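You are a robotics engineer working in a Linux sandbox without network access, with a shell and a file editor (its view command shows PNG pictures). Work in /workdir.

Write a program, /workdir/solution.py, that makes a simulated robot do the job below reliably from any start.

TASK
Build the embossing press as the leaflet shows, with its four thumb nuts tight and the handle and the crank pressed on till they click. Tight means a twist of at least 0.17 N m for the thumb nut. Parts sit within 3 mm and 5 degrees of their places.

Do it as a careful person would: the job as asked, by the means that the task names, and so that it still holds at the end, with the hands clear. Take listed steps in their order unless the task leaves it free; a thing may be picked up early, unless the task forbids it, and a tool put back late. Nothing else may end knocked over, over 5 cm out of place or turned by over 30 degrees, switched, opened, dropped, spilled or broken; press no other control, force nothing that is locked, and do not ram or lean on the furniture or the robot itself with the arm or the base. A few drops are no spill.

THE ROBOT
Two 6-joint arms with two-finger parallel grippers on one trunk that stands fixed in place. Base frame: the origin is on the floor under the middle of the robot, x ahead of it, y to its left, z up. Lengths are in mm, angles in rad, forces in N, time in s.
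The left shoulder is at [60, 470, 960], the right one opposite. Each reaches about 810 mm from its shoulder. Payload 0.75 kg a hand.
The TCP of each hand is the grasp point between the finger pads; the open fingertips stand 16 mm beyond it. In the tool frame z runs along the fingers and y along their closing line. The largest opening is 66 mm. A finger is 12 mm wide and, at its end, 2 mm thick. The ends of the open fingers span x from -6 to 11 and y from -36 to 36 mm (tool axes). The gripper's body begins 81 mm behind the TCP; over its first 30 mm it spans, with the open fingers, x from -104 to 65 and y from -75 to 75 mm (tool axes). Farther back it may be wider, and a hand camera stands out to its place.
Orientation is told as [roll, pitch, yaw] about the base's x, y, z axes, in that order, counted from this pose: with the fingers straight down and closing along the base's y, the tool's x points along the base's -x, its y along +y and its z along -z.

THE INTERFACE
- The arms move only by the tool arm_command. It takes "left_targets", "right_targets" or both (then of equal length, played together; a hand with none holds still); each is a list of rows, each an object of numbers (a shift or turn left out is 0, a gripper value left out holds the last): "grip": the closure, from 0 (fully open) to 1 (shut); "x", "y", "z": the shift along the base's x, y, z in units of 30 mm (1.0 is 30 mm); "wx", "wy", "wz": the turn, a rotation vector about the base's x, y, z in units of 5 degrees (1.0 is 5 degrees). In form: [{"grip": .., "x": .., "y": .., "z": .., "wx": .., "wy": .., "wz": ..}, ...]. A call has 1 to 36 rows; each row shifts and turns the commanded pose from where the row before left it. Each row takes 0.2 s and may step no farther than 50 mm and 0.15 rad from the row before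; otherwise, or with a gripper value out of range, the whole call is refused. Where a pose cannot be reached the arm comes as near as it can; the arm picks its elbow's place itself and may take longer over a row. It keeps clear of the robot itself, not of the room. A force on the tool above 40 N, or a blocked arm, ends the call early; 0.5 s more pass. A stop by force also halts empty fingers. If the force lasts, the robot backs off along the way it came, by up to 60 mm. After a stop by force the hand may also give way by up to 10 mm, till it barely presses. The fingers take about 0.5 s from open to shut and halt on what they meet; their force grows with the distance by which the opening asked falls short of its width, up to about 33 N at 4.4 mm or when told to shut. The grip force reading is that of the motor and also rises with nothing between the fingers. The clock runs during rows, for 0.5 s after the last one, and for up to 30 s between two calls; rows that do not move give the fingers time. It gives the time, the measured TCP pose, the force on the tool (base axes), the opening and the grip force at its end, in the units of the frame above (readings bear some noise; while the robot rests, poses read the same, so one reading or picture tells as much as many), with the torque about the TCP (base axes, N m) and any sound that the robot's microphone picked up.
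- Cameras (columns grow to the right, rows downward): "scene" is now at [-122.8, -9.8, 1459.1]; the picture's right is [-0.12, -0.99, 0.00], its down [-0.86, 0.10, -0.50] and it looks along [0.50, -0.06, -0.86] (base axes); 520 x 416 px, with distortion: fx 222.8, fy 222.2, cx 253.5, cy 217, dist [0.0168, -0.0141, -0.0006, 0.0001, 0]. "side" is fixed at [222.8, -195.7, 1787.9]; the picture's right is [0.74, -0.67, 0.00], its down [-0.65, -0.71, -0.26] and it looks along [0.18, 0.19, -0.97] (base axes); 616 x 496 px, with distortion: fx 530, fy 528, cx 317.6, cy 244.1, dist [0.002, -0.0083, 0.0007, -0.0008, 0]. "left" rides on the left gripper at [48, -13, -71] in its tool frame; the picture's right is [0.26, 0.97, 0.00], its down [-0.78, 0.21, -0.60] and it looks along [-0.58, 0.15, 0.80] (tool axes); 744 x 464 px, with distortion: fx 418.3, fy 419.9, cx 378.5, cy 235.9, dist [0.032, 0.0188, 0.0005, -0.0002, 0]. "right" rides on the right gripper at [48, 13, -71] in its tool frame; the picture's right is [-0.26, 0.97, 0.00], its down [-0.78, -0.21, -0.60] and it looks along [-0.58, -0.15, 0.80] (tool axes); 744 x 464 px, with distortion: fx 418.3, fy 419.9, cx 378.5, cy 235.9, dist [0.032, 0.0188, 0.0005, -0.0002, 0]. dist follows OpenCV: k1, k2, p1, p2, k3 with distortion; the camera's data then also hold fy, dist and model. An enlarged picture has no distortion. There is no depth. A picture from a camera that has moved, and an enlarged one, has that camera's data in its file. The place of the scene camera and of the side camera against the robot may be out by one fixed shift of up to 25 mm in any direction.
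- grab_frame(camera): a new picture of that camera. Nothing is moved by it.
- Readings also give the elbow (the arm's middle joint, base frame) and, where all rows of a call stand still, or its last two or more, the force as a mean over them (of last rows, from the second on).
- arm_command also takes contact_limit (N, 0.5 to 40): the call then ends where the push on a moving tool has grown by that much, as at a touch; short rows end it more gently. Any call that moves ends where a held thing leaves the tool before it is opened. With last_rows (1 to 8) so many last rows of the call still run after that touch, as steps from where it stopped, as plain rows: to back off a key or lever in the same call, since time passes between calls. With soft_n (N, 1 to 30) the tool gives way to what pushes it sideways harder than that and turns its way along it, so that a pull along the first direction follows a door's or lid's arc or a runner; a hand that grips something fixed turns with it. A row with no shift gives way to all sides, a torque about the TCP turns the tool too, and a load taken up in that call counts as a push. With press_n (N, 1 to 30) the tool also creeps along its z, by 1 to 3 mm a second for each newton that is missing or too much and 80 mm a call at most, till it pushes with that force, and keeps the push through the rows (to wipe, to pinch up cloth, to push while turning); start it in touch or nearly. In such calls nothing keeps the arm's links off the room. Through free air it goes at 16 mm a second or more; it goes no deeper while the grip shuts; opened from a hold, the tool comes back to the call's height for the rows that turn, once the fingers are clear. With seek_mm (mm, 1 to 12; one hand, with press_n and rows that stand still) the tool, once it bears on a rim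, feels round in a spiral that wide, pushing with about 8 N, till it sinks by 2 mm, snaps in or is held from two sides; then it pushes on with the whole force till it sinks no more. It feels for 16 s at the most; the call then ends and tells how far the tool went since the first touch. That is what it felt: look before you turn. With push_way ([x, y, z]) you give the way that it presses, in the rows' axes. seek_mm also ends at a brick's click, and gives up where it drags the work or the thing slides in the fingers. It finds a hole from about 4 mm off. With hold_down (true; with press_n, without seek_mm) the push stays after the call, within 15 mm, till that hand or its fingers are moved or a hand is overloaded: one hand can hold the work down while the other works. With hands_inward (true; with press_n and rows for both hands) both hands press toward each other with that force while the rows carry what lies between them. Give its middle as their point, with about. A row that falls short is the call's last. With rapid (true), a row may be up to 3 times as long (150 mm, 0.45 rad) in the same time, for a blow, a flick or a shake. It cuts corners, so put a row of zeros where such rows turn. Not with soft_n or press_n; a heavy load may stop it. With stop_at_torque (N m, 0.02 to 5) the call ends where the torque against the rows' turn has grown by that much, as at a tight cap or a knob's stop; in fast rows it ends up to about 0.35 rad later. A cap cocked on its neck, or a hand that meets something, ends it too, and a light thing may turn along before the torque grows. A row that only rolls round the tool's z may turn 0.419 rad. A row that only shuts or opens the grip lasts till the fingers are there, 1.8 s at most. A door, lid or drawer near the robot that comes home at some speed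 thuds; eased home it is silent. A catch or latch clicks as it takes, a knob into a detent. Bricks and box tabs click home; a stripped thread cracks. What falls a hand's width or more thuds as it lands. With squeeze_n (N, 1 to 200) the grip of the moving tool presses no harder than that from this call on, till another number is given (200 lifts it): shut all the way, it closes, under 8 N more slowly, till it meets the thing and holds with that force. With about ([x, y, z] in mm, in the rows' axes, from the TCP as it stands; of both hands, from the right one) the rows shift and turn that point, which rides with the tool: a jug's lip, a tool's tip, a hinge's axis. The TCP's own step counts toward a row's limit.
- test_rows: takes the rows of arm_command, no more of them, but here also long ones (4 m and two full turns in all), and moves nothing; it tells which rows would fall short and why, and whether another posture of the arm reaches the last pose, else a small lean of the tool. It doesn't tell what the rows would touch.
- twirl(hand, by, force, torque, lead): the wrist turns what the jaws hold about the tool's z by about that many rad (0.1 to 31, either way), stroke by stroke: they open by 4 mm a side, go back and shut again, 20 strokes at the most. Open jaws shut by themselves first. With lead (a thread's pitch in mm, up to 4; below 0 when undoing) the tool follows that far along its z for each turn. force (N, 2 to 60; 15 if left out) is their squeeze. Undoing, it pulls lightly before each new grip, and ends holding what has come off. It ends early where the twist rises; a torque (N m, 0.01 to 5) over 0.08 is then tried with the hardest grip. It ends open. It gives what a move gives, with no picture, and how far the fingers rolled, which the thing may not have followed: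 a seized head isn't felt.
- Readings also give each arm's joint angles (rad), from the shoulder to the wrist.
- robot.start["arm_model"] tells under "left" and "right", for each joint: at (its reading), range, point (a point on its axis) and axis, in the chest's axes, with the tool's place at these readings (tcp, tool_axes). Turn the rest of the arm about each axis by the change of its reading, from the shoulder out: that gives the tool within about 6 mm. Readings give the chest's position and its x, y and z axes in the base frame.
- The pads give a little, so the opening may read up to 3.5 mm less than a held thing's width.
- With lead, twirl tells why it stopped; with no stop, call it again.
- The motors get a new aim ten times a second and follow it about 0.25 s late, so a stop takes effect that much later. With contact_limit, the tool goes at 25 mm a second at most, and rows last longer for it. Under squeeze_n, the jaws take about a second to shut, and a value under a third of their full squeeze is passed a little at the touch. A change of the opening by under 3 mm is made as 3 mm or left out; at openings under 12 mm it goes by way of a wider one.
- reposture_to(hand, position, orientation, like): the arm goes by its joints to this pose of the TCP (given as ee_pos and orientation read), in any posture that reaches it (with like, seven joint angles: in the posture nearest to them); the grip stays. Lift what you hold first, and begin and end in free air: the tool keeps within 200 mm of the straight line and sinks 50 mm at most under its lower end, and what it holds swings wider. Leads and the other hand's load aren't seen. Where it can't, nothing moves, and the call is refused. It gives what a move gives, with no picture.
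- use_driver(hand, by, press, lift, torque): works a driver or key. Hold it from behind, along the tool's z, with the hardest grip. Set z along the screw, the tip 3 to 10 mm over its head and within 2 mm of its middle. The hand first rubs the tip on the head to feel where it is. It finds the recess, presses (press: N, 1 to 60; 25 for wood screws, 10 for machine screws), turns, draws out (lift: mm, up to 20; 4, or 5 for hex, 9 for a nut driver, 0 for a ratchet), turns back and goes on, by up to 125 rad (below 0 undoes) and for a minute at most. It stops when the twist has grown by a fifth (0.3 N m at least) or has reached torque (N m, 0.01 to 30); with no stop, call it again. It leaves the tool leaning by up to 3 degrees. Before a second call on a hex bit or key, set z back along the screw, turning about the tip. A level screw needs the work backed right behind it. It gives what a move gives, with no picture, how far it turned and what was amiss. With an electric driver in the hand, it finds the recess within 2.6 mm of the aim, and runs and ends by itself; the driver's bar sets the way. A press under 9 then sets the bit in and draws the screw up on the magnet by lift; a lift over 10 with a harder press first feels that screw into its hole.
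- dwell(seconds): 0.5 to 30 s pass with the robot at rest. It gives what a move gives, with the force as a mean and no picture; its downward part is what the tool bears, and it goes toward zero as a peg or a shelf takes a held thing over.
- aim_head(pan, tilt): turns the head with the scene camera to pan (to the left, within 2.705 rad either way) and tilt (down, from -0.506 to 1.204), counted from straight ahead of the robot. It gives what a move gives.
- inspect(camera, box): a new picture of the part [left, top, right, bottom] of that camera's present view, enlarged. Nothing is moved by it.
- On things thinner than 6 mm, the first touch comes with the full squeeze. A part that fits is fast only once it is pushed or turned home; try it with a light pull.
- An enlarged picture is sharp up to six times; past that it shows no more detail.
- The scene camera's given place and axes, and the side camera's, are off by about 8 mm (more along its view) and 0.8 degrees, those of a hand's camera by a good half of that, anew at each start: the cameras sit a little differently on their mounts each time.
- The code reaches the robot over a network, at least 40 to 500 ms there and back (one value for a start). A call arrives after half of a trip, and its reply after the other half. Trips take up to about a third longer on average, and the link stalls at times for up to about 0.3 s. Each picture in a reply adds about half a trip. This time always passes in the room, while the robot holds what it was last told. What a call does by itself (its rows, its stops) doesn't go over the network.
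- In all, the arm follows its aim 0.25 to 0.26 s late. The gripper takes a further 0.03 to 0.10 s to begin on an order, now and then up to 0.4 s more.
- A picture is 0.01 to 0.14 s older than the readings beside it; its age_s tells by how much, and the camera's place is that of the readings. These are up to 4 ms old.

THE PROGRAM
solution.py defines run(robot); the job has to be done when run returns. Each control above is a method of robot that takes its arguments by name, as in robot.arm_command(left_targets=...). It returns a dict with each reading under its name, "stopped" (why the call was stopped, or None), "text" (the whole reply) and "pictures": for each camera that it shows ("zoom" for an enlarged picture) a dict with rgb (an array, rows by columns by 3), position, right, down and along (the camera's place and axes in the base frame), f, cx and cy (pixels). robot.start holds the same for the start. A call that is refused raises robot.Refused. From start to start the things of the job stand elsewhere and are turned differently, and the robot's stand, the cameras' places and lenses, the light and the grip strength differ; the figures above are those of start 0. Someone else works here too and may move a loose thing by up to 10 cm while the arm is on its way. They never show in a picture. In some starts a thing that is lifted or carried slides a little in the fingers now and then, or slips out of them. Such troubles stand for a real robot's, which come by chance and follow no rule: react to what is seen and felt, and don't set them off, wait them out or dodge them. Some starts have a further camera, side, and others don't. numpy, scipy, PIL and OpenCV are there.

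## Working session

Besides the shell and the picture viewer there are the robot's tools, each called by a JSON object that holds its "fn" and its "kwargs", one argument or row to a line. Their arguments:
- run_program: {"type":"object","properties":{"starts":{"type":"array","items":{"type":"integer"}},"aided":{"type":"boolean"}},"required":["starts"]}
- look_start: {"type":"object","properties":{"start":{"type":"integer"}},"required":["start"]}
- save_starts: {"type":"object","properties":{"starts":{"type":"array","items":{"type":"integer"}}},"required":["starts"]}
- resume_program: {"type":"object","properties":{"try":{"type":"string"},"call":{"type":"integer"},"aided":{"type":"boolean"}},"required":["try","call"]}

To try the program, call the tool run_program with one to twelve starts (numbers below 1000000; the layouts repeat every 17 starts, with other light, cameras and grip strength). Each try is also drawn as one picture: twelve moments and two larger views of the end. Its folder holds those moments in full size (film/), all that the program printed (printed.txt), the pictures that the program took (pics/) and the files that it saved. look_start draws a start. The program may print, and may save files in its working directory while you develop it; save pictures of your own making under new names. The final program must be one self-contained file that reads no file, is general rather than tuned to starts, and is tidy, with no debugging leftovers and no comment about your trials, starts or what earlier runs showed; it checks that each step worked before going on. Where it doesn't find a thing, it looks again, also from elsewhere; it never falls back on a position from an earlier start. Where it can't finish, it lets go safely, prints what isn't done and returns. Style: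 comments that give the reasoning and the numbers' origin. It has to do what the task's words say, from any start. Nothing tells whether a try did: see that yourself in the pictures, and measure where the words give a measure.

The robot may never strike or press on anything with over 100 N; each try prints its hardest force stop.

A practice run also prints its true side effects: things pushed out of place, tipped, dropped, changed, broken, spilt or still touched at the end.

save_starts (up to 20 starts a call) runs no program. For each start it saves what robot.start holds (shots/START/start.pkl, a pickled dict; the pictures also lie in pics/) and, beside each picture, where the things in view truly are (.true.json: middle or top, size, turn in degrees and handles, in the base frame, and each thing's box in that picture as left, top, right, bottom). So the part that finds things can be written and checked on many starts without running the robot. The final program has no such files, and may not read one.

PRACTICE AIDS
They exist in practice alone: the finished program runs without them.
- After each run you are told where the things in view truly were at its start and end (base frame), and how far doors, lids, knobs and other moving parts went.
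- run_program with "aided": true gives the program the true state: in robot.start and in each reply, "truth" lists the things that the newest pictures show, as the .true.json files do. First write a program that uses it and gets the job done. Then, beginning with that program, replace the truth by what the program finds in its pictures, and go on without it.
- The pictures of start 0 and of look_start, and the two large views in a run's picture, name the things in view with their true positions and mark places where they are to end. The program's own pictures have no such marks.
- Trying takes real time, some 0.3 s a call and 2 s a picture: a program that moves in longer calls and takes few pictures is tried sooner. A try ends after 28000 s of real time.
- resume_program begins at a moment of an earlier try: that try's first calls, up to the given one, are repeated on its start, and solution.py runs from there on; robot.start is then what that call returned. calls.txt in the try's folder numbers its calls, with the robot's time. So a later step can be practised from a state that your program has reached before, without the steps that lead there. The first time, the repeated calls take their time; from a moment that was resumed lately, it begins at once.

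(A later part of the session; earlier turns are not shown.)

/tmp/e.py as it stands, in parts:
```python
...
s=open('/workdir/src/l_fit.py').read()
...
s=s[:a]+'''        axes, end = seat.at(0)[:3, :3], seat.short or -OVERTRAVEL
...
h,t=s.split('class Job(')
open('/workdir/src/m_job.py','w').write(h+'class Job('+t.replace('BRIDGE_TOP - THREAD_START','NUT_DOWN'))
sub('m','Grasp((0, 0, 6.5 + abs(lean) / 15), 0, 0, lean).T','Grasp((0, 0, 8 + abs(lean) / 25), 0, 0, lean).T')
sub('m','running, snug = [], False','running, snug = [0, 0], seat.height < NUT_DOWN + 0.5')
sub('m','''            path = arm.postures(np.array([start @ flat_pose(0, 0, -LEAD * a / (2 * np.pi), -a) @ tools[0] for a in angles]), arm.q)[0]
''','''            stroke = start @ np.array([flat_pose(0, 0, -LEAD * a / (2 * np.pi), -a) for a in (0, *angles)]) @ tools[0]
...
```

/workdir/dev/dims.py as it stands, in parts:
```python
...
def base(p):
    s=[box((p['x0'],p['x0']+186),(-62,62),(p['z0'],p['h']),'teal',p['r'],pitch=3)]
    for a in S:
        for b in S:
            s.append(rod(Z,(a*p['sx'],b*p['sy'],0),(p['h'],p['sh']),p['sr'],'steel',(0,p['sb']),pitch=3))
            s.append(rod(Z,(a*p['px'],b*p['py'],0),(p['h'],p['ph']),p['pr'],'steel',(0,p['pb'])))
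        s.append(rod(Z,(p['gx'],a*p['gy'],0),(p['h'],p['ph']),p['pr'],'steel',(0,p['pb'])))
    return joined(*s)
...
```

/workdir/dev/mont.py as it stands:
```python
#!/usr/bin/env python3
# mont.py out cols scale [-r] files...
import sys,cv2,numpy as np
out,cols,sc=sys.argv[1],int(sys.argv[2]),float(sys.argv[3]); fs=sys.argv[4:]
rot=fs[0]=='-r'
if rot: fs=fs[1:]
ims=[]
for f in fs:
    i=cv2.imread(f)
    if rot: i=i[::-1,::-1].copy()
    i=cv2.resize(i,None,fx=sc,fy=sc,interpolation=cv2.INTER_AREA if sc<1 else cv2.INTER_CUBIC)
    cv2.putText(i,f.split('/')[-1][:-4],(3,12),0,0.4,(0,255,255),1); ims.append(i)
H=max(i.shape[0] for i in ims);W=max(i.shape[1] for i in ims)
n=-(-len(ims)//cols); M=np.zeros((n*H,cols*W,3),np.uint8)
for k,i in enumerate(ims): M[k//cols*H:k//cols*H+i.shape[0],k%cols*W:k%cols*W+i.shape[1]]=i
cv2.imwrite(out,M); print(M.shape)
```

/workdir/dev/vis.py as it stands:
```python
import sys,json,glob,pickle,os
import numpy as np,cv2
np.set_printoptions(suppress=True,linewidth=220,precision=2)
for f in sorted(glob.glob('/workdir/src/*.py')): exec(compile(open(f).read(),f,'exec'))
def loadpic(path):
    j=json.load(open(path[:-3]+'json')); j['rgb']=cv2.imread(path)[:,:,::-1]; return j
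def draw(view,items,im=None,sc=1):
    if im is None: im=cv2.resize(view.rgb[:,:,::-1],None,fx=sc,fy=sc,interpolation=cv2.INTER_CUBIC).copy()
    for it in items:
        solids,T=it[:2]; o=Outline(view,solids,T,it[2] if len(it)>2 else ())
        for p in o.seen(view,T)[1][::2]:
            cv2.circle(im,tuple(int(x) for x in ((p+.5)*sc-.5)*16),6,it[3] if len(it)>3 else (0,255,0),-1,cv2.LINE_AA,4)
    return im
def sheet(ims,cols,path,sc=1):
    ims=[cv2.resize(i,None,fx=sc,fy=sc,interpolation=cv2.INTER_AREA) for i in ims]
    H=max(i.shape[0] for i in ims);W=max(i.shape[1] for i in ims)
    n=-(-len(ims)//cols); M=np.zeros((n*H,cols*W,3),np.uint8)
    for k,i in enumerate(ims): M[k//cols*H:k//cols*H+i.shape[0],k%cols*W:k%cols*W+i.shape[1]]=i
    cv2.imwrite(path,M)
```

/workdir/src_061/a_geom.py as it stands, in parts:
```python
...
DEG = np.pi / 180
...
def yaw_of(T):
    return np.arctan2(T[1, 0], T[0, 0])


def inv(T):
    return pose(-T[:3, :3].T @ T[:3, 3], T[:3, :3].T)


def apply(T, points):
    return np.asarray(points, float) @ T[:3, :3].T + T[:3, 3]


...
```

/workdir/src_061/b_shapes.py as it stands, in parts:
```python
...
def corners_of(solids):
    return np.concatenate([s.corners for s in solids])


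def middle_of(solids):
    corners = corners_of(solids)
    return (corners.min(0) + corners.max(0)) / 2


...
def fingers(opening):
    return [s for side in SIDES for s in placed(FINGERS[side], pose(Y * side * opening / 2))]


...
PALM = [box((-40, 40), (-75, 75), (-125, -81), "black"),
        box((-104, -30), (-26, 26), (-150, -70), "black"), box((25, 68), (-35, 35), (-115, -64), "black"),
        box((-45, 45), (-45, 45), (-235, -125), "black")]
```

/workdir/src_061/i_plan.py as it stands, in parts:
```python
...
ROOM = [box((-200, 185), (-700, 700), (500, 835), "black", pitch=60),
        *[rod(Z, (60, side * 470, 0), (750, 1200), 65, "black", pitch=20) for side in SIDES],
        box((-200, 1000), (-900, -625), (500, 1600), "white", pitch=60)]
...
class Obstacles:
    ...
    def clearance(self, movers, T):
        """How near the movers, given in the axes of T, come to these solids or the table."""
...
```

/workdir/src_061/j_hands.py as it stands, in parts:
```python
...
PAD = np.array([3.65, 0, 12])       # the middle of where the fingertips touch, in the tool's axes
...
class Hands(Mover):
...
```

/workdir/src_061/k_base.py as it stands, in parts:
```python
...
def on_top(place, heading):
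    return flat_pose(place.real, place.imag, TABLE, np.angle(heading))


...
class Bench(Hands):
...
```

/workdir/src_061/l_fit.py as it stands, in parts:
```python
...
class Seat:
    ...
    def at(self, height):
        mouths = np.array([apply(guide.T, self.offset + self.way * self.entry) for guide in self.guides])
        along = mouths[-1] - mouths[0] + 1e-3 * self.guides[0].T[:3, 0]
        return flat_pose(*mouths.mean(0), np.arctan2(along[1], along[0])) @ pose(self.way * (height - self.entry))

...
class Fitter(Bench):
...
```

```bash
cd /workdir; cat dev/pic.sh; cat dev/where.py | head -40; sed -n '1690,1790p' runs/061_start79/calls.txt | cut -c1-160; ls runs/061_start79 | head
```

```text
#!/bin/bash
# pic.sh RUN cols scale call... : montage of the pictures taken at those calls -> v/a.png
d=$(ls -d /workdir/runs/$1 /workdir/runs/$1* 2>/dev/null|head -1); c=$2; s=$3; shift 3
python - $d $c $s "$@" <<'P'
import sys,glob,os,subprocess
d=sys.argv[1]; calls=[int(l.split()[0]) for l in open(d+'/calls.txt') if 'inspect' in l or 'grab_frame' in l]
fs=sorted([f for f in glob.glob(d+'/pics/*.png') if not os.path.basename(f).startswith('000')],key=lambda f:int(os.path.basename(f).split('_')[0]))
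m=dict(zip(calls[::-1],fs[::-1]))
subprocess.run(['python','/workdir/dev/mont.py','/workdir/v/a.png',sys.argv[2],sys.argv[3]]+[m[int(c)] for c in sys.argv[4:]])
P
# where.py RUN from to x y z : montage of all pictures between those calls that contain the point
import sys,glob,os,json,cv2,numpy as np
d='/workdir/runs/'+sys.argv[1]; a,b=int(sys.argv[2]),int(sys.argv[3]); P=np.array(list(map(float,sys.argv[4:7])))
calls=[int(l.split()[0]) for l in open(d+'/calls.txt') if 'inspect' in l or 'grab_frame' in l]
fs=sorted([f for f in glob.glob(d+'/pics/*.png') if not os.path.basename(f).startswith('000')],key=lambda f:int(os.path.basename(f).split('_')[0]))
m=dict(zip(calls[::-1],fs[::-1])); ims=[]
for c in sorted(m):
    if not a<=c<=b: continue
    j=json.load(open(m[c][:-3]+'json')); im=cv2.imread(m[c]); v=P-np.array(j['position'])
    z=v@j['along']
    if z<20: continue
    u,w=j['cx']+j['f']*(v@j['right'])/z,j['cy']+j['f']*(v@j['down'])/z
    if 0<u<im.shape[1] and 0<w<im.shape[0]:
        cv2.circle(im,(int(u),int(w)),6,(255,0,255),1); im=cv2.resize(im,(325,203),interpolation=cv2.INTER_AREA); cv2.putText(im,str(c),(3,14),0,0.5,(0,255,255),1); ims.append(im)
print(len(ims))
if len(ims)>12: ims=[ims[int(i)] for i in np.linspace(0,len(ims)-1,12)]
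while len(ims)%4: ims.append(ims[0]*0)
cv2.imwrite('/workdir/v/a.png',np.vstack([np.hstack(ims[i:i+4]) for i in range(0,len(ims),4)]))
1690 2630.3 s arm_command
1691 2630.5 s inspect
1692 2632.2 s arm_command
1693 2634.5 s arm_command
1694 2635.4 s arm_command
1695 2636.4 s arm_command
1696 2637.7 s arm_command
1697 2639.8 s arm_command
1698 2640.0 s inspect
1699 2648.2 s arm_command
1700 2649.1 s arm_command
1701 2649.3 s inspect
1702 2650.6 s arm_command
1703 2652.4 s arm_command
1704 2653.3 s arm_command
1705 2654.6 s arm_command
1706 2656.5 s arm_command
1707 2658.1 s arm_command
1708 2659.4 s arm_command
1709 2659.6 s inspect
1710 2669.8 s arm_command
1711 2670.8 s arm_command
1712 2671.0 s inspect
1713 2672.7 s arm_command
1714 2675.0 s arm_command
1715 2675.9 s arm_command
1716 2676.9 s arm_command
1717 2677.9 s arm_command
1718 2678.8 s arm_command
1719 2679.8 s arm_command
1720 2681.1 s arm_command
1721 2683.2 s arm_command
1722 2683.4 s inspect
1723 2692.6 s arm_command
1724 2696.1 s arm_command
1725 2705.1 s arm_command
1726 2709.8 s arm_command
1727 2715.5 s arm_command
1728 2715.7 s inspect
1729 2716.0 s inspect
1730 2718.7 s arm_command
1731 2720.8 s arm_command
1732 2721.0 s inspect
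1733 2722.1 s arm_command
1734 2750.8 s arm_command
1735 2751.0 s inspect
1736 2752.2 s arm_command
1737 2754.0 s arm_command
1738 2754.9 s arm_command
1739 2756.2 s arm_command
1740 2758.2 s arm_command
1741 2759.5 s arm_command
1742 2761.0 s arm_command
1743 2761.2 s inspect
1744 2764.9 s arm_command
1745 2765.1 s inspect
1746 2766.9 s arm_command
1747 2769.2 s arm_command
1748 2770.2 s arm_command
1749 2771.1 s arm_command
1750 2772.4 s arm_command
1751 2774.6 s arm_command
1752 2774.8 s inspect
1753 2775.9 s arm_command
1754 2778.1 s arm_command
1755 2778.3 s inspect
1756 2779.3 s arm_command
1757 2802.6 s arm_command
1758 2802.8 s inspect
1759 2804.1 s arm_command
1760 2805.0 s arm_command
1761 2806.5 s arm_command
1762 2807.5 s arm_command
1763 2808.8 s arm_command
1764 2810.6 s arm_command
1765 2811.9 s arm_command
1766 2813.5 s arm_command
1767 2813.7 s inspect
1768 2817.3 s arm_command
1769 2817.6 s inspect
1770 2819.2 s arm_command
1771 2821.6 s arm_command
1772 2822.5 s arm_command
1773 2823.4 s arm_command
1774 2824.7 s arm_command
1775 2827.0 s arm_command
1776 2827.3 s inspect
1777 2836.0 s arm_command
1778 2837.3 s arm_command
1779 2838.9 s arm_command
1780 2839.1 s inspect
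1781 2839.4 s inspect
1782 2841.8 s arm_command
1783 2843.9 s arm_command
1784 2844.1 s inspect
1785 2845.2 s arm_command
1786 2873.4 s arm_command
1787 2873.7 s inspect
1788 2874.9 s arm_command
1789 2876.6 s arm_command
1790 2877.6 s arm_command
calls.txt
film
film.png
pics
printed.txt
solution.py
```

```bash
cd /workdir; cat src/f_arm.py; cat dev/hooks.py | head -120
```

```text
# ----------------------------------------------------------------------------------------------
# The arms.
# ----------------------------------------------------------------------------------------------

# A joint stops this far (rad) short of its aim, and sags by this much for each mm that its load
# stands out. Both come from comparing aims with readings; the rest is learnt move by move.
FRICTION = np.array([2.7, 13.2, 7.6, 3.0, 3.8, 2.5]) / 1e3
SAG = np.array([0, 4.3, 2.8, 3.0, 1.0, 0]) / 1e5
SCATTER = np.array([1.3, 3.0, 4.5, 2.0, 3.5, 2.5]) / 1e3
STIFFNESS = np.array([50, 265, 190, 55, 37, 9.5]) * 1e3      # N mm a rad, from the joints' lag under load
ROW_UNITS = np.array([30, 30, 30, 5 * DEG, 5 * DEG, 5 * DEG])
WIDEST, FULL_SQUEEZE = 66.0, 200


class Trouble(Exception):
    """A step didn't work out; whoever asked for it may try another way."""


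class NoWay(Trouble):
    """A move wasn't begun, for lack of reach or room."""


class Refused(Trouble):
    """The robot didn't take a call."""


class Arm:
    """One arm. Postures q are in the terms of the readings; poses T are true ones.

    The filter's unknowns are the joints' zero errors, the error of the arm's stand, and the
    rounding of the present readings.
    """

    holder = None

    def __init__(self, robot, name, belief):
        self.robot, self.name, self.belief, self.other = robot, name, belief, None
        self.side = 1 if name == "left" else -1
        self.chain = Chain(robot.start["arm_model"][name], robot.start["chest position"])
        self.zeros, self.rounding, self.stand = np.zeros(6), np.zeros(6), np.eye(4)
        # The task gives 2 to 6 degrees at the tool; pictures show that most of it is in the wrist.
        belief.add(self, np.diag(np.r_[[0.012] * 3, [0.04] * 3, [5] * 3, [0.008] * 3, [0] * 6] ** 2))
        self.q, self.squeeze, self.busy, self.clicks = self.chain.at, None, False, 0
        self.held, self.grasp, self.width = None, None, 0.0     # the held part, how it was taken, the opening then
        self.read(robot.start)
        self.lose_aim()

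    def pose_at(self, q):
        return self.stand @ self.chain.pose(q + self.zeros + self.rounding)

    def postures(self, T, like=None):
        """The postures that put the tool at these poses, and the room that each has."""
        return self.chain.solve(inv(self.stand) @ T, self.zeros + self.rounding, like)

    def reaches(self, T, room=0.03):
        return self.postures(T)[1].min() > room

    def motion(self, point):
        joints = np.kron(np.eye(2), self.stand[:3, :3]) @ self.chain.jacobian(self.q + self.zeros)
        joints = lever(point - self.T[:3, 3]) @ joints
        return np.c_[joints, lever(point - self.chain.shoulder), joints]

    def correct(self, change):
        self.zeros, self.rounding = self.zeros + change[:6], self.rounding + change[12:]
        shoulder = pose(self.chain.shoulder)
        self.stand = stepped(shoulder, change[6:12]) @ inv(shoulder) @ self.stand
        self.T = self.pose_at(self.q)

    def read(self, reply):
        axes = Rotation.from_euler("xyz", reply[self.name + "_orientation"]).as_matrix() @ DOWN
        q = np.array(reply[self.name + "_joint angles"])[MOVING]
        # The pose is given more finely than the angles, so they are trimmed to it.
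        miss = step_between(self.chain.pose(q), pose(reply[self.name + "_ee_pos"], axes))
        q = q + np.clip(np.linalg.lstsq(self.chain.jacobian(q), miss, rcond=None)[0], -0.01, 0.01)
        moved = np.abs(q - self.q)
        if moved.max() > 3e-4:
            # Encoder steps are 1.5 mrad; what the links flex by changes slowly with the posture.
            self.rounding = np.zeros(6)
            self.belief.forget(self.slot[12:], np.eye(6) * 0.0007 ** 2)
            self.belief.loosen(self.slot[:6], np.eye(6) * 0.0012 ** 2 * min(norm(moved), 1))
        self.q, self.T = q, self.pose_at(q)
        self.opening = reply[self.name + "_gripper_width"]
        self.force = np.array(reply[self.name + "_ft_force"])
        self.twist = np.array(reply[self.name + "_wrist_torque"]) @ -axes[:, 2]
        self.reply = reply

    def sag(self, q):
        T, points, axes = self.chain.links(q)
        loads = np.array([points[4]] * 3 + [T[:3, 3]] * 3)
        return SAG * np.cross(axes, loads - points)[:, 2]

    def lose_aim(self):
        self.aim, self.aligned = self.chain.pose(self.q), False
        self.bias, self.bias_doubt = np.zeros(6), 9 * SCATTER ** 2

    def reposture(self, q):
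        aim = self.chain.pose(q + self.sag(q))
        position, angles = aim[:3, 3].round(1), Rotation.from_matrix(aim[:3, :3] @ DOWN).as_euler("xyz").round(3)
        self.call("reposture_to", pose(position, Rotation.from_euler("xyz", angles).as_matrix() @ DOWN), hand=self.name,
                  position=position.tolist(), orientation=angles.tolist(), like=np.insert(q, 2, 0).tolist())
        self.bias, self.bias_doubt, self.aligned = np.zeros(6), 4 * SCATTER ** 2, True

    def align(self):
        """Rows count from the commanded pose, which no reading tells; a move by the joints sets it anew."""
        with suppress(Refused):     # too near to things; it then waits for another time
            self.reposture(self.q)

    def call(self, control, aim, **arguments):
        """Work one of the robot's controls, which leaves the commanded pose at the aim."""
        try:
            self.read(getattr(self.robot, control)(**arguments))
        except self.robot.Refused as refusal:
            raise Refused(f"the {self.name} arm refused: {refusal}") from None
        self.aim = aim
        self.other.read(self.reply)
        sounds = " ".join(line for line in self.reply["text"].splitlines() if line.startswith("heard"))
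        self.clicks += "click" in sounds or "snap" in sounds
        if self.reply["stopped"]:
            for arm in (self, self.other):      # a stop makes the measured poses the commanded ones
                arm.lose_aim()
            raise Trouble(self.reply["stopped"])
        if self.grip_changed:
            raise Trouble(f"the {self.held.kind} has turned in the fingers or left them")

    @property
    def grip_changed(self):
        return self.held is not None and abs(self.opening - self.width) > 2.5

    @property
    def slip(self):
        """How far the held part has moved in the fingers."""
        return self.miss(self.held.T @ self.grasp.T)

    @property
    def is_blocked(self):
        return norm(self.force) > 16        # the joints' friction alone shows as up to 15 N

    def send(self, aims, opening=None, **options):
        """Play rows that lead through these aims of the joints."""
        rows, reached, aim = [], [], self.aim
        for q in aims:
            whole = step_between(aim, self.chain.pose(q))
            count = int(max(norm(whole[:3]) / 48, norm(whole[3:]) / 0.145) / (3 if "rapid" in options else 1)) + 1
            step = np.r_[np.round(whole[:3] / count, 1), np.round(whole[3:] / count, 4)]    # as the robot rounds
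            for _ in range(count):
                aim = stepped(aim, step)
                reached.append(aim)
                rows.append(dict(zip(("x", "y", "z", "wx", "wy", "wz"), (step / ROW_UNITS).tolist())))
        if opening is not None:
            rows[0]["grip"] = float(np.clip(1 - opening / WIDEST, 0, 1))
        for first in range(0, len(rows), 36):
            piece = slice(first, first + 36)
            self.call("arm_command", reached[piece][-1], **{self.name + "_targets": rows[piece]}, **options)

    def play(self, path, free=True, push=ORIGIN, **options):
        """Follow postures, aiming ahead by each joint's friction and by its lag under the push (N).
        A joint that isn't to move is aimed at the middle of its dead band, where friction holds it."""
        path = np.array([self.q] * 3 + list(path))
        ways = np.clip((path[3:] - path[:-3]) / 0.002, -1, 1)
        ways = np.where(np.abs(path[3:] - path[2:-1]) > 0.002, np.sign(path[3:] - path[2:-1]), ways)
        self.send([q + self.sag(q) + self.bias + way * FRICTION + force @ self.chain.jacobian(q)[:3] / STIFFNESS
                   for q, way, force in zip(path[3:], ways, np.broadcast_to(push, (len(ways), 3)))], **options)
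        if free and not self.is_blocked:        # what is left over in free air is the arm's own error
            self.bias_doubt += SCATTER ** 2 * (0.1 + 3 * min(norm(path[-1] - path[0]), 1))
            gain = np.abs(ways[-1]) * self.bias_doubt / (self.bias_doubt + SCATTER ** 2)
            self.bias = np.clip(self.bias + gain * (path[-1] - self.q), -0.03, 0.03)
            self.bias_doubt *= 1 - gain
            self.aligned &= np.abs(self.bias).max() < 0.02      # more than friction explains

    def follow(self, path, opening):
        """Play a long way. Rows don't tell how the forearm is to roll where the wrist passes through
        straight, so that stretch is gone by the joints."""
        wrist = np.array([self.q, *path])[:, 4]
        bent = np.r_[0, np.flatnonzero(np.abs(wrist) > 0.2), len(path)]
        done = 0
        for before, after in zip(bent, bent[1:]):
            if wrist[before] * wrist[after] < 0:
                self.keep_to(path[done:before] or [self.q], opening)
                done = after - 1
                try:
                    self.reposture(path[done])
                except Refused:
                    self.keep_to(path[before:after], opening)
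        self.keep_to(path[done:], opening)

    def keep_to(self, path, opening):
        self.play(path, opening=opening)
        if np.abs(self.q - path[-1]).max() > 0.7:
            self.lose_aim()
            self.align()
            raise Trouble(f"the {self.name} arm has left its way")

    def relax(self):
        self.play([self.q], free=False)

    def line(self, start, goal, pitch=12.0, room=0.0):
        """Postures along the straight way from a posture to a pose, about pitch mm apart; None if out of reach."""
        T = self.pose_at(start)
        whole = step_between(T, goal)
        count = int(max(norm(whole[:3]), 200 * norm(whole[3:])) / pitch) + 1
        path, rooms = self.postures(np.array([stepped(T, whole * i / count) for i in range(count + 1)]), start)
        return list(path[1:]) if rooms[1:].min() > room and np.abs(np.diff(path, axis=0)).max() < 1 else None

    def slide(self, goal, pitch=12.0, **options):
        path = self.line(self.q, goal, pitch, room=-0.1)
        if path is None:
            raise NoWay(f"the {self.name} arm doesn't reach")
        self.play(path, **options)

    def miss(self, goal):
        """How far off the tool is, in mm; a turn counts as it shows 40 mm from the TCP."""
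        step = step_between(self.T, goal)
        return max(norm(step[:3] * (1, 1, 0.7)), 40 * norm(step[3:]))

    def settle(self, goal, within):
        """A stretched arm scatters more, so after three tries ever less is asked."""
        for attempt in range(10):
            if self.miss(goal) < within * max(attempt / 2.5, 1):
                break
            if self.is_blocked:
                return self.relax()
            self.slide(goal)

    def grip(self, opening, squeeze=None):
        options = {} if squeeze in (None, self.squeeze) else {"squeeze_n": squeeze}
        self.squeeze = squeeze or self.squeeze
        row = {"grip": float(np.clip(1 - opening / WIDEST, 0, 1))}
        self.call("arm_command", self.aim, **{self.name + "_targets": [row, row]}, **options)
# ---- dev only: recording, overlays
import pickle, time, os, traceback
np.set_printoptions(suppress=True, linewidth=200, precision=1)
_LOG = open('log.txt', 'w', buffering=1)
_REP = open('replies.pkl', 'wb'); CAP = 3200
class Rec:
    def __init__(s, r):
        s._r = r; s.start = r.start; s.Refused = r.Refused; s.n = 0; s.t = 0; s.truth = r.start.get('truth'); s.pics = 0
        global REC; REC = s
    def __getattr__(s, name):
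        if name.startswith('__'): raise AttributeError(name)
        def f(**k):
            out = getattr(s._r, name)(**k); s.n += 1; s.t = out.get('t', s.t); s.truth = out.get('truth') or s.truth
            pickle.dump((s.n, name, k if name == 'inspect' else None, {a: b for a, b in out.items() if a not in ('pictures', 'text')}), _REP); _REP.flush()
            if s.n > CAP: log('== FAILED call cap'); print('CAP'); raise Stop()
            s.pics += name in ('inspect', 'grab_frame')
            extra = [l for l in out['text'].split('\n') if not l.startswith(('t:', 'left_', 'right_', 'left joints allow', 'right joints allow', 'chest', 'head', 'stops so')) and l != getattr(s.__class__, 'hard', 0)]
            Rec.hard = next((l for l in extra if l.startswith('hardest')), getattr(Rec, 'hard', 0))
            if name not in ('inspect', 'grab_frame') and (extra or out['stopped']): log('   !', name, out['stopped'], ' | '.join(extra)[:400])
            return out
        return f
    def __getstate__(s): return {}
def log(*a): print('[%d %.0fs]' % (REC.n, REC.t), *a, file=_LOG)
def sd(step): return step / [1, 1, 1, DEG, DEG, DEG]
def overlay(view, items, name):
    im = cv2.LUT(view.rgb[:, :, ::-1].copy(), (255 * (np.arange(256) / 255) ** .75).astype(np.uint8))
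    for solids, T, scr, col in items:
        o = Outline(view, solids, T, scr, most=500)
        if len(o.points):
            for p in o.seen(view, T)[1]: cv2.circle(im, tuple(int(x) for x in p * 16), 10, col, -1, cv2.LINE_AA, 4)
    cv2.putText(im, name, (3, 16), 0, .6, (0, 0, 0), 3); cv2.putText(im, name, (3, 16), 0, .6, (0, 255, 255), 1)
    os.makedirs('o', exist_ok=True); cv2.imwrite('o/' + name.replace(' ', '_') + '.jpg', im)
_fit = Sight.fit
def _fit2(self, view, thing, *a, **k):
    t0 = time.process_time(); f = _fit(self, view, thing, *a, **k); t1 = time.process_time() - t0
    d = np.sqrt(np.diag(self.belief.doubt(thing, view.camera)))
    if not len(f.hits): return f
    log('   fit', view.camera.kind[0], thing.kind, 'q %.2f n %d' % (f.quality, len(f.hits)), 'd', sd(step_between(thing.T, f.T)), 'sd', sd(d), '%.1fs' % t1)
    if not (thing.kind in ('base', 'frame', 'bridge') and f.quality > .75): overlay(view, [(thing.solids, f.T, self.screens(view, thing), (0, 255, 0) if f.quality > .5 else (0, 0, 255))], '%04d%s %s%s' % (REC.n, view.camera.kind[0], thing.kind, self.parts.index(thing) if thing in self.parts else ''))
    return f
Sight.fit = _fit2
NAMES = {'press base': ('base', (-9, 0, 55)), 'side frame': ('frame', (0, 0, 36.5)), 'bronze bearing block': ('block', (0, 0, 14)), 'pressure pad': ('pad', (0, 0, 5)),
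         'plain steel roller': ('steel roller', (5.5, 0, 0)), 'ribbed brass roller': ('brass roller', (-4, 0, 0)), 'feed plate': ('feed plate', (0, 0, 20.5)),
         'gear guard': ('guard', (0, 0, 38)), 'top bridge': ('bridge', (0, 0, 4)), 'thumb nut': ('nut', (0, 0, 7))}
def true_pose(t):
    kind, c = NAMES[t['name']]
    return kind, flat_pose(*t['centre'], (t['yaw'] - 90 * ('roller' in kind)) * DEG) @ pose(-np.array(c))
import sys, types
def _module():
    m = types.ModuleType(__name__); m.__dict__.update(globals()); sys.modules[__name__] = m
def save(S, tag=''):
    _module()
    class P(pickle.Pickler):
        def persistent_id(s, o): return 'robot' if isinstance(o, Rec) else None
    with open('state%d.pkl' % REC.n, 'wb') as f: P(f).dump(S)
    log('SAVED', tag)
def load(path):
    _module()
    class U(pickle.Unpickler):
        def persistent_load(s, p): return REC
        def find_class(s, m, n): return globals()[n] if m == '<run_path>' else super().find_class(m, n)
    REC.n = int(path.split('state')[-1][:-4])
    return U(open(path, 'rb')).load()

def _wrap(cls, name, before=None, after=None):
    old = getattr(cls, name)
    def new(self, *a, **k):
        try:
            if before: before(self, *a, **k)
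        except Exception as e: log('HOOKERR', name, e)
        r = old(self, *a, **k)
        try:
            if after: after(self, r, *a, **k)
        except Exception as e: log('HOOKERR', name, e)
        return r
    new.__name__ = name; setattr(cls, name, new)
def pid(S, p): return '%s%d' % (p.kind, S.parts.index(p))
def fr(arm): return 'F%s w%.1f' % (arm.force.round(0), arm.opening)
_wrap(Hands, 'close_on', lambda s, arm, part, g, sw=0: log(' take', pid(s, part), arm.name, 'lean %.0f' % (lean_of(part.T @ g.T) / DEG), 'sw', sw, 'at', part.middle, 'room %.1f' % hand_room(s.obstacles(part), part.T @ g.T, g.width + 9)),
      lambda s, r, arm, part, g, sw=0: log('  shut', 'want %.1f' % g.width, fr(arm), 'miss', sd(step_between(part.T @ g.T, arm.T))))
_wrap(Hands, 'put_down', lambda s, arm, T: log(' put_down', arm.name, T[:3, 3]))
_wrap(Hands, 'set_aside', lambda s, arm: log(' set_aside', arm.name))
_wrap(Hands, 'take', None, lambda s, r, arm, part, g, sw: setattr(arm, 'l0', part.local))
_wrap(Hands, 'let_go', lambda s, arm: log('  let_go', arm.name, fr(arm)))
_wrap(Fitter, 'insert', lambda s, arm, seat, t: log(' insert', arm.name, 'lean %.0f' % (lean_of(seat.at(0) @ t @ inv(seat.part.local)) / DEG)))
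def _st(s, r, arm, seat, *m):
    d = apply(inv(seat.at(0)), seat.part.T[:3, 3])
    log('  study', r, 'rel', d.round(2), 'h %.1f tilt %.1f yaw %.1f' % (seat.height, seat.tilt / DEG, wrap(yaw_of(inv(seat.at(0)) @ seat.part.T), np.pi) / DEG), fr(arm),
        *(['SLID', sd(step_between(arm.l0, arm.held.local))] if arm.held and hasattr(arm, 'l0') and np.abs(sd(step_between(arm.l0, arm.held.local))).max() > 2.5 else []))
_wrap(Fitter, 'study', None, _st)
_wrap(Mover, 'refind', lambda s, p: log(' refind', pid(s, p), p.middle), lambda s, r, p: log('  found', p.middle, 'up', p.T[2, :3]))
_wrap(Mover, 'route', None, lambda s, r, arm, g, o: r[0] > 3 and log('  LACK %.0f' % r[0], arm.name))
def _tv(s, r, arm, goal, opening=None):
    d = arm.postures(goal)[0] - arm.q
    if np.abs(d).max() > 0.04: log('  OFF', arm.name, 'q', arm.q / DEG, 'd', d / DEG, fr(arm))
_wrap(Mover, 'travel', None, _tv)
_wrap(Job, 'stroke', None, lambda s, r, seat: log(' stroke', r[0].name, 'lean %.0f span %.0f' % (lean_of(r[1][0]) / DEG, len(r[1]) * 7.5)))
_wrap(Job, 'press', lambda s, arm, part, face, g, f: log(' press', part.kind, arm.name, 'lean %.0f' % (lean_of(part.T @ face @ g.T) / DEG)))
_wrap(Bench, 'drag', lambda s, arm, g, st: log(' drag', st[:, -1].round(2)), lambda s, r, *a: log('  base', s.base.T[:2, 3], '%.0f' % (yaw_of(s.base.T) / DEG)))
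def _pl(arm, r, path, free=True, push=ORIGIN, **o):
    log('     mv', arm.name[0], len(path), 'free' * bool(free), ('wiggle%.1f' % norm(push).max() if np.ndim(push) > 1 else push if norm(push) else ''), sd(step_between(arm.pose_at(path[-1]), arm.T)), fr(arm), 'tw %.2f' % arm.twist)
_wrap(Arm, 'play', None, _pl)
_wrap(Survey, 'search', None, lambda s, r, view, kind, *a, **k: r and log('   search', kind, ['%.2f@%s' % (f[0], f[1][:2, 3].round(0)) for f in r]))
_wrap(Mover, 'survey', None, lambda s, r: log(' lost', [p.kind for p in s.parts if p.lost], 'base', s.base.T[:3, 3], '%.0f' % (yaw_of(s.base.T) / DEG)))
_wrap(Sight, 'see_fingers', None, lambda s, r, arm, v: log(' fingers', arm.name, '%.1f' % r, arm.camera.local[:3, 3]))
_wrap(Hands, 'shove', lambda s, p: log(' shove', pid(s, p), p.middle))
RESUME = STOP = None; MAXSET = 4; SKIP = ()
class Stop(Exception): pass
def _persist(self, step, *a):
    k = self.count; self.count += 1
    seat = a[0] if a and isinstance(a[0], Seat) else None
    if k < self.done:
        if seat: seat.part = self.seated[k]
        return
    if STOP is not None and k >= STOP: save(self, k); raise Stop()
    if k in SKIP: return
    log('== STEP', k, step.__name__, seat and seat.kind, 'cpu %.0f' % time.process_time()); save(self, k)
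    for self.setbacks in range(MAXSET + 1):
        try:
            step(*a); break
```

```bash
cd /workdir; dev/pic.sh 061_start79 4 0.42 1722 1728 1729 1780 1781 1861 1862 1995 2>&1 | tail -3; cat dev/mock.py | head -150
```

```text
(388, 1248, 3)
# kinematic mock of the whole job on the stored layouts: mock.py [-v] n...
exec(open('/workdir/dev/vis.py').read())
import time,traceback
np.set_printoptions(precision=0)
VERB='-v' in sys.argv
LAY=pickle.load(open('/workdir/dev/layouts.pkl','rb'))
class Bot:
    class Refused(Exception): pass
OUT=[]; ROWS=[0]
def note(s):
    OUT.append(s)
    if VERB: print(s)
def play(self,path,free=True,push=ORIGIN,opening=None,rapid=False):
    assert np.abs(np.diff(np.array([self.q]+list(path)),axis=0)).max()<1.2,'jump'
    self.q=np.array(path[-1]); self.T=self.pose_at(self.q); ROWS[0]+=len(path)+4
    if opening is not None: self.opening=min(opening,66)
    if np.max(norm(push))>23: self.clicks+=1
    self.twist=.5*(self.squeeze==200 and self.opening<30)
def grip(self,o,squeeze=None):
    self.squeeze=squeeze or self.squeeze; self.opening=min(o,66) if o>0 else (self.want or 22.7); self.want=None
Arm.play=play; Arm.grip=grip; Arm.align=lambda s:None; Arm.reposture=lambda s,q:(note("REPOSTURE"),setattr(s,"q",q),play(s,[q])); Arm.want=None
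Camera.look=lambda *a,**k:None; Sight.see=lambda *a,**k:True
_c=Hands.close_on
def close_on(self,arm,part,g,sw=0):
    arm.want=g.width-1; r=hand_room(self.obstacles(part),part.T@g.T,g.width+9)
    note('%s:%s%.0f%s'%(part.kind[:3],arm.name[0].upper(),lean_of(part.T@g.T)/DEG,'(%.1f)'%r if r<1 else '')); sw and note('sw%d'%sw); _c(self,arm,part,g,sw)
Hands.close_on=close_on
_p=Hands.put_down
def put_down(self,arm,T): note('>%s'%T[:2,3]); _p(self,arm,T)
Hands.put_down=put_down
_i=Fitter.insert
def insert(self,arm,seat,t):
    T=seat.at(seat.short)@t@inv(seat.part.local); r=hand_room(self.obstacles(seat.part),T,arm.opening+3)
    note('>%.0f%s'%(lean_of(T)/DEG,'(%.1f)'%r if r<1 else '')); _i(self,arm,seat,t); arm.slide(T)
Fitter.insert=insert
_s=Job.stroke
def stroke(self,seat):
    arm,t=_s(self,seat); note('turn:%s%.0f/%.0f'%(arm.name[0].upper(),lean_of(t[0])/DEG,len(t)*7.5)); return arm,t
Job.stroke=stroke
_pr=Job.press
def press(self,arm,part,face,g,f):
    arm.want=.1; note('press:%s%.0f'%(arm.name[0].upper(),lean_of(part.T@face@g.T)/DEG)); _pr(self,arm,part,face,g,f)
Job.press=press
_r=Mover.route
def route(self,arm,goal,o):
    r=_r(self,arm,goal,o)
    if r[0]>6: note('LACK%.0f'%r[0])
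    return r
Mover.route=route
def persist(self,step,*a):
    for self.setbacks in range(2):
        try:
            r=step(*a)
            if step.__name__=='set_base': note('AT %s %.0f'%(self.base.T[:2,3],yaw_of(self.base.T)/DEG))
            return r
        except Trouble as e:
            note('!!%s'%e)
            if VERB: traceback.print_exc()
            self.recover()
    raise Trouble('gave up')
Fitter.persist=persist
def survey(self):
    off=np.array([0,0,TABLE-LAY[self.n][0][1][2,3]])
    for k,T in LAY[self.n]: self.new_part(k,shifted(T,off*(k=='base')))
    self.base=self.parts[0]; self.trays=self.of_kind("small parts' tray")+self.of_kind('tray'); self.table=self.of_kind('table')[0]
    for a in self.arms: a.play=lambda *x,**k:None; a.q=a.postures(pose((300,a.side*400,1080),DOWN))[0]; a.T=a.pose_at(a.q); del a.play
Mover.survey=survey
Mover.refind=lambda s,p:(note('refind'),setattr(p,'lost',False))
if os.environ.get('ONLY'):     # kinds that are just put in their seats
    _m=Fitter.mount
    def mount(self,seat):
        if seat.kind in os.environ['ONLY'].split(','): return _m(self,seat)
        seat.part=[p for p in self.of_kind(seat.kind) if p.holder is None][0]; self.belief.put(seat.part,seat.at(-5.7*(seat.kind=='nut')),NUDGED,self.base)
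    Fitter.mount=mount
    if 'nut' not in os.environ['ONLY']: Job.screw_down=lambda s,x:None
    if 'base' not in os.environ['ONLY']:
        def set_base(s): s.base.local=on_top(*s.stand_for_press(Floor(s,s.trays)))
        Bench.set_base=set_base; Mover.calibrate=lambda s:None
if os.environ.get('X'): exec(open(os.environ['X']).read())
for n in [int(a) for a in sys.argv[1:] if a.isdigit()]:
    b=Bot(); b.start=pickle.load(open('/workdir/shots/%d/start.pkl'%n,'rb')); J=Job(b); J.n=n; OUT.clear(); ROWS[0]=0; t=time.time()
    try:
        for s in J.steps():
            if VERB: print('==',s,'%.0fs'%(time.time()-t))
    except Trouble as e: note('FAILED')
    except Exception: note(traceback.format_exc()[-700:])
    print('##',n,'%.0fs cpu %.0fs sim'%(time.time()-t,ROWS[0]*.2),' '.join(OUT).replace(' >','>'),flush=True)
```

View /workdir/v/a.png

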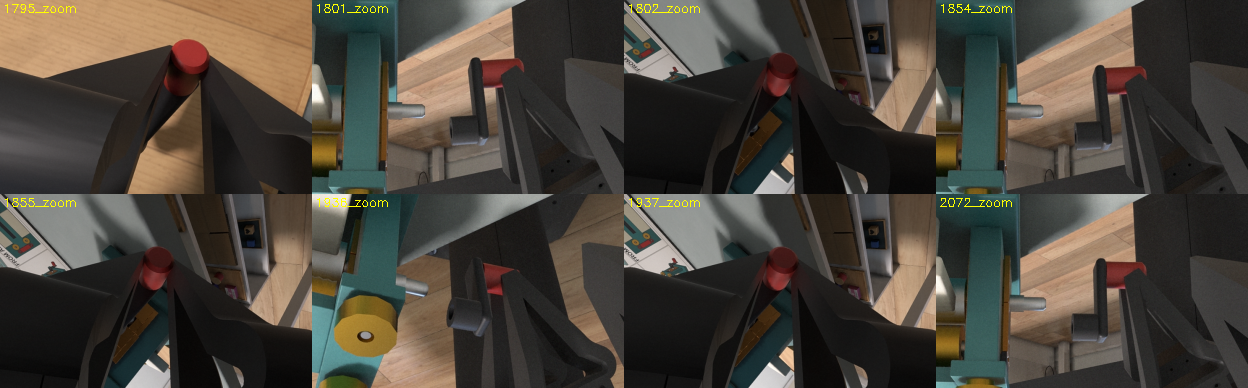

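```bash
cd /workdir; cat > /tmp/x79.py <<'E'
_i2=Fitter.insert
def insert2(self,arm,seat,t):
    if seat.kind=='crank':
        T=seat.at(seat.short)@t@inv(seat.part.local)
        print('base',self.base.T[:3,3],yaw_of(self.base.T)/DEG,'tool',T[:3,3],'z',T[:3,2]*100,'pad',apply(inv(seat.part.local),PAD))
        for name,sol in [(p.kind,p.body) for p in self.parts if p not in (self.table,seat.part)]+[('room%d'%i,[r]) for i,r in enumerate(ROOM)]:
            o=Obstacles(sol); a,b=o.clearance(fingers(arm.opening+2),T),o.clearance(PALM,T)
            if min(a,b)<24.9: print(name,'%.1f %.1f'%(a,b))
    _i2(self,arm,seat,t)
Fitter.insert=insert2
E
OMP_NUM_THREADS=1 X=/tmp/x79.py python dev/mock.py 11 | tail -40; ls runs/061_start79/film
```

```text
base [471. -14. 740.] -138.19026924592177 tool [394. -83. 794.] z [ 29.  26. -92.] pad [11. -0. -0.]
base 18.8 20.1
frame 14.2 25.0
bridge 17.1 25.0
brass roller 13.2 25.0
steel roller 4.6 25.0
block 11.8 25.0
block 10.8 25.0
nut 17.2 16.7
nut 17.2 16.7
pad 15.7 25.0
## 11 46s cpu 1716s sim bas:L15 bas:R30 AT [471. -14.] -138 fra:L15>15 fra:L15>15 blo:L22>23 blo:L22>22 ste:R21>7(0.2) blo:L22>22 blo:L22>22 bra:R18>18 pad:L15>15(-0.4) pad:L23>23 gua:L30>30(-1.4) fee:R16>23(0.3) fee:R14>19(-0.5) bri:R15>15 nut:L22>23 turn:L24/60 nut:L15>15 turn:R1/330 nut:L7>8 turn:L16/135 nut:L30>30 turn:R1/330 cra:L52>[382.  75.] cra:R44>23 press:L15 press:R60 REPOSTURE !!there is no way to take the handle refind refind !!there is no way to take the handle FAILED
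00_0s.png
01_88s.png
02_178s.png
03_343s.png
04_669s.png
05_924s.png
06_1148s.png
07_1569s.png
08_2145s.png
09_2638s.png
10_3092s.png
11_3605s.png
```

View /workdir/runs/061_start79/film.png

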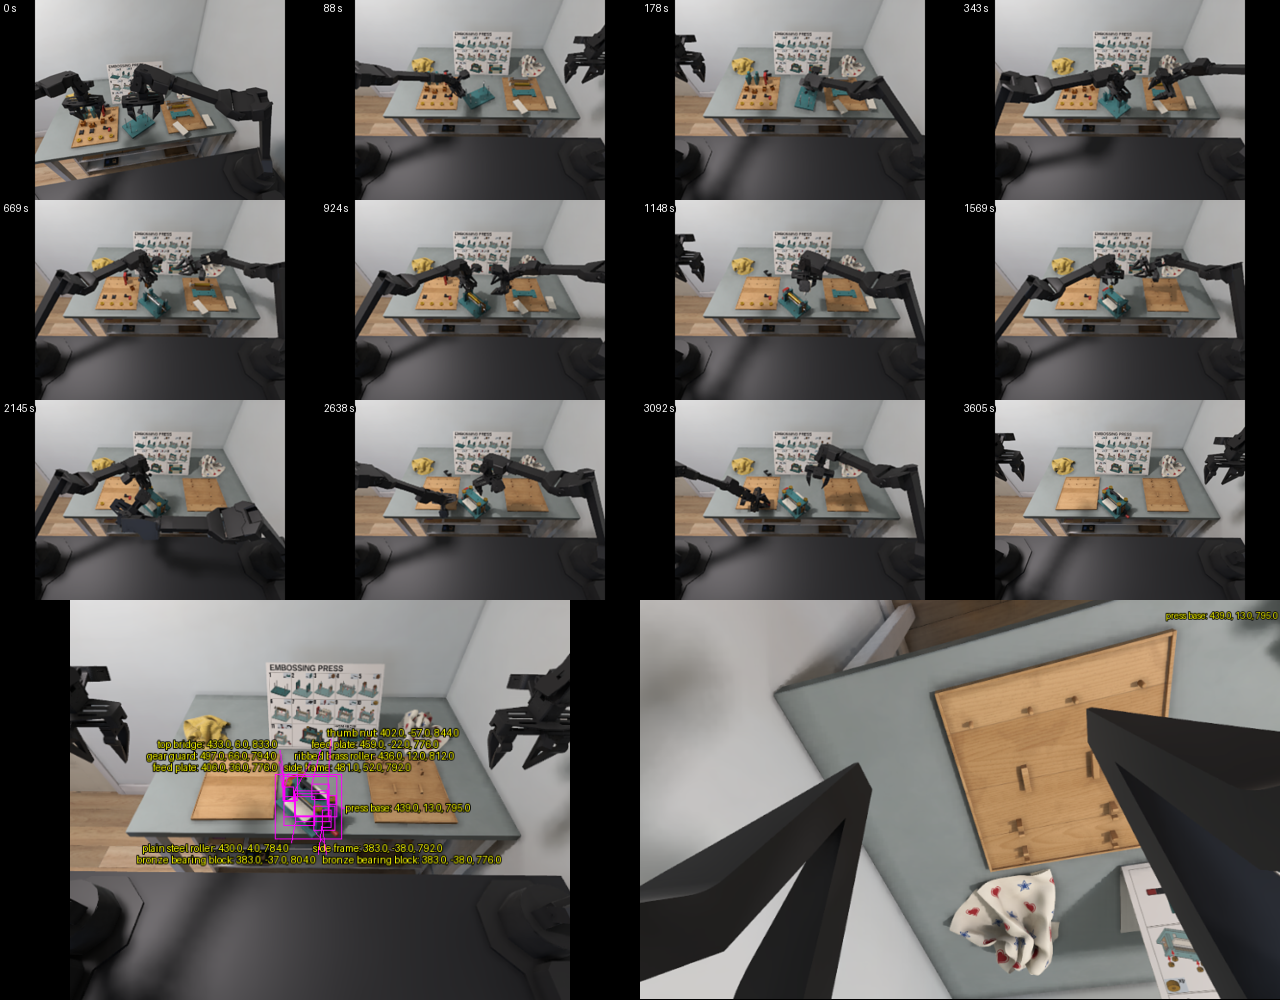

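```bash
cd /workdir; cat >> /tmp/x79.py <<'E'
def set_base(s): s.base.local=on_top(433+6j,np.exp(-137.5j*DEG))
Bench.set_base=set_base
_pl=Hands.plan
def plan(self,part,goals,spots=(),swing=0):
    r=_pl(self,part,goals,spots,swing)
    if part.kind=='crank': print('plan',len(spots),swing,'%.1f'%r[0],r[1] and r[1].name, r[3] and r[3].T[:3,3], sorted({tuple(apply(s.T,middle_of(part.solids))[:2].round(-1)) for s in spots})[:0])
    return r
Hands.plan=plan
E
ONLY=crank,base OMP_NUM_THREADS=1 X=/tmp/x79.py python dev/mock.py 11 | tail -40
```

```text
plan 0 0 inf None None []
plan 460 0 inf None None []
plan 460 -15 inf None None []
plan 460 15 inf None None []
plan 460 -30 inf None None []
plan 460 30 inf None None []
plan 460 -45 inf None None []
plan 460 45 inf None None []
plan 0 0 inf None None []
plan 460 0 inf None None []
plan 460 -15 inf None None []
plan 460 15 inf None None []
plan 460 -30 inf None None []
plan 460 30 inf None None []
plan 460 -45 inf None None []
plan 460 45 inf None None []
## 11 147s cpu 74s sim AT [433.   6.] -138 !!there is no way to take the crank refind refind !!there is no way to take the crank FAILED
```

```bash
cd /workdir; grep inspect runs/061_start79/calls.txt | awk '$1>1655 && $1<1830 {printf "%s ", $1}'; echo; dev/pic.sh 061_start79 6 0.29 $(grep inspect runs/061_start79/calls.txt | awk '$1>1670 && $1<1812 {printf "%s ", $1}' | cut -d' ' -f1-30)
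```

```text
1671 1687 1688 1691 1698 1701 1709 1712 1722 1728 1729 1732 1735 1743 1745 1752 1755 1758 1767 1769 1776 1780 1781 1784 1787 1795 1797 1806 1810 1811 1814 1817 1825 1827 
(670, 1296, 3)
```

View /workdir/v/a.png

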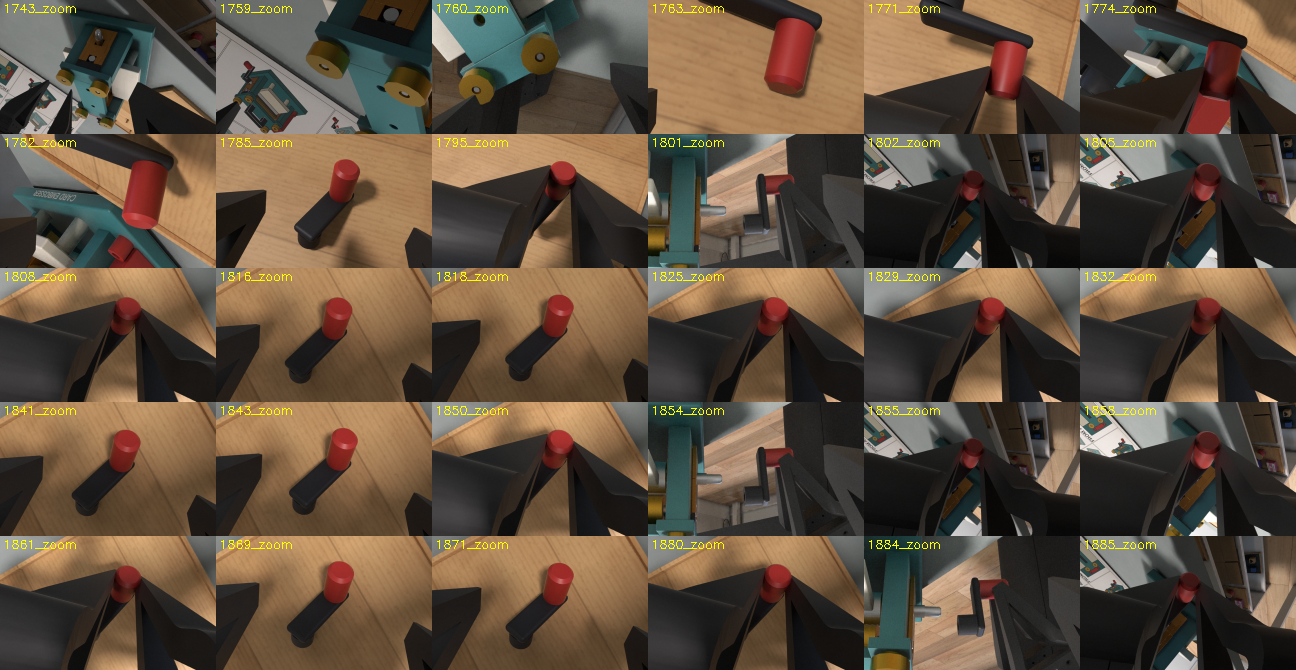

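```bash
cd /workdir; cat > /tmp/x79b.py <<'E'
def set_base(s): s.base.local=on_top(433+6j,np.exp(-137.5j*DEG))
Bench.set_base=set_base
_f=Hands.fetch
def fetch(self,parts,goals):
    part=parts[0]
    spots=self.spots(part); self.plan(part,goals,spots)
    print('table',self.table.T[:3,3],yaw_of(self.table.T)/DEG,[t.T[:3,3] for t in self.trays], part.middle)
    print('goal',[ (np.isfinite(g.costs).sum(1), g.costs.min(1)) for g in goals])
    by={}
    for s in spots: by.setdefault(tuple((apply(s.T,corners_of(part.solids))[:,:2].min(0)/2+apply(s.T,corners_of(part.solids))[:,:2].max(0)/2).round()),[]).append(s)
    for k,v in by.items(): print(np.array(k),len(v),v[0].floor,sum(np.isfinite(s.costs).sum(1) for s in v),np.min([s.costs.min(1) for s in v],0))
    sys.exit()
Hands.fetch=fetch
E
ONLY=crank,base OMP_NUM_THREADS=1 X=/tmp/x79b.py python dev/mock.py 11 | tail -40
```

```text
table [346. -39. 740.] -0.2165514571851243 [array([553., 253., 740.]), array([ 551., -328.,  740.])] [497. 191. 754.]
goal [(array([ 58, 192]), array([1., 0.]))]
[535. -90.] 54 740.0 [ 127 3601] [6. 1.]
[625.   0.] 54 740.0 [111 111] [6. 6.]
[580. -45.] 54 740.0 [ 136 1344] [5. 2.]
[430. 180.] 26 746.0 [3682   25] [0. 8.]
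[625.  60.] 54 740.0 [674   0] [ 3. inf]
[580. 105.] 2 740.0 [180   0] [ 1. inf]
[ 475. -135.] 54 740.0 [ 122 6417] [6. 0.]
[ 595. -105.] 54 740.0 [   0 2088] [inf  1.]
[490. 195.] 54 746.0 [7031    0] [ 0. inf]
[640. -60.] 54 740.0 [  0 438] [inf  4.]
```

```bash
cd /workdir; for r in runs/*_start{11,28,45,62}; do echo "$r: $(grep -c . $r/printed.txt) $(tail -1 $r/printed.txt | cut -c1-80)"; done | tail -12; cat dev/vis.py | head -20; nproc
```

```text
runs/008_start11: 0 
runs/015_start11: 0 
runs/056_start11: 0 
runs/057_start11: 0 
runs/046_start28: 1 FAILED the guard and the feed plates there is no way to take the feed plate
runs/047_start45: 1 CRASH
runs/048_start45: 1 FAILED the guard and the feed plates the feed plate doesn't go in
runs/049_start45: 1 FAILED handle there is no way to take the handle
runs/055_start62: 1 FAILED the guard and the feed plates the feed plate is nowhere to be seen
import sys,json,glob,pickle,os
import numpy as np,cv2
np.set_printoptions(suppress=True,linewidth=220,precision=2)
for f in sorted(glob.glob('/workdir/src/*.py')): exec(compile(open(f).read(),f,'exec'))
def loadpic(path):
    j=json.load(open(path[:-3]+'json')); j['rgb']=cv2.imread(path)[:,:,::-1]; return j
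def draw(view,items,im=None,sc=1):
    if im is None: im=cv2.resize(view.rgb[:,:,::-1],None,fx=sc,fy=sc,interpolation=cv2.INTER_CUBIC).copy()
    for it in items:
        solids,T=it[:2]; o=Outline(view,solids,T,it[2] if len(it)>2 else ())
        for p in o.seen(view,T)[1][::2]:
            cv2.circle(im,tuple(int(x) for x in ((p+.5)*sc-.5)*16),6,it[3] if len(it)>3 else (0,255,0),-1,cv2.LINE_AA,4)
    return im
def sheet(ims,cols,path,sc=1):
    ims=[cv2.resize(i,None,fx=sc,fy=sc,interpolation=cv2.INTER_AREA) for i in ims]
    H=max(i.shape[0] for i in ims);W=max(i.shape[1] for i in ims)
    n=-(-len(ims)//cols); M=np.zeros((n*H,cols*W,3),np.uint8)
    for k,i in enumerate(ims): M[k//cols*H:k//cols*H+i.shape[0],k%cols*W:k%cols*W+i.shape[1]]=i
    cv2.imwrite(path,M)
2
```

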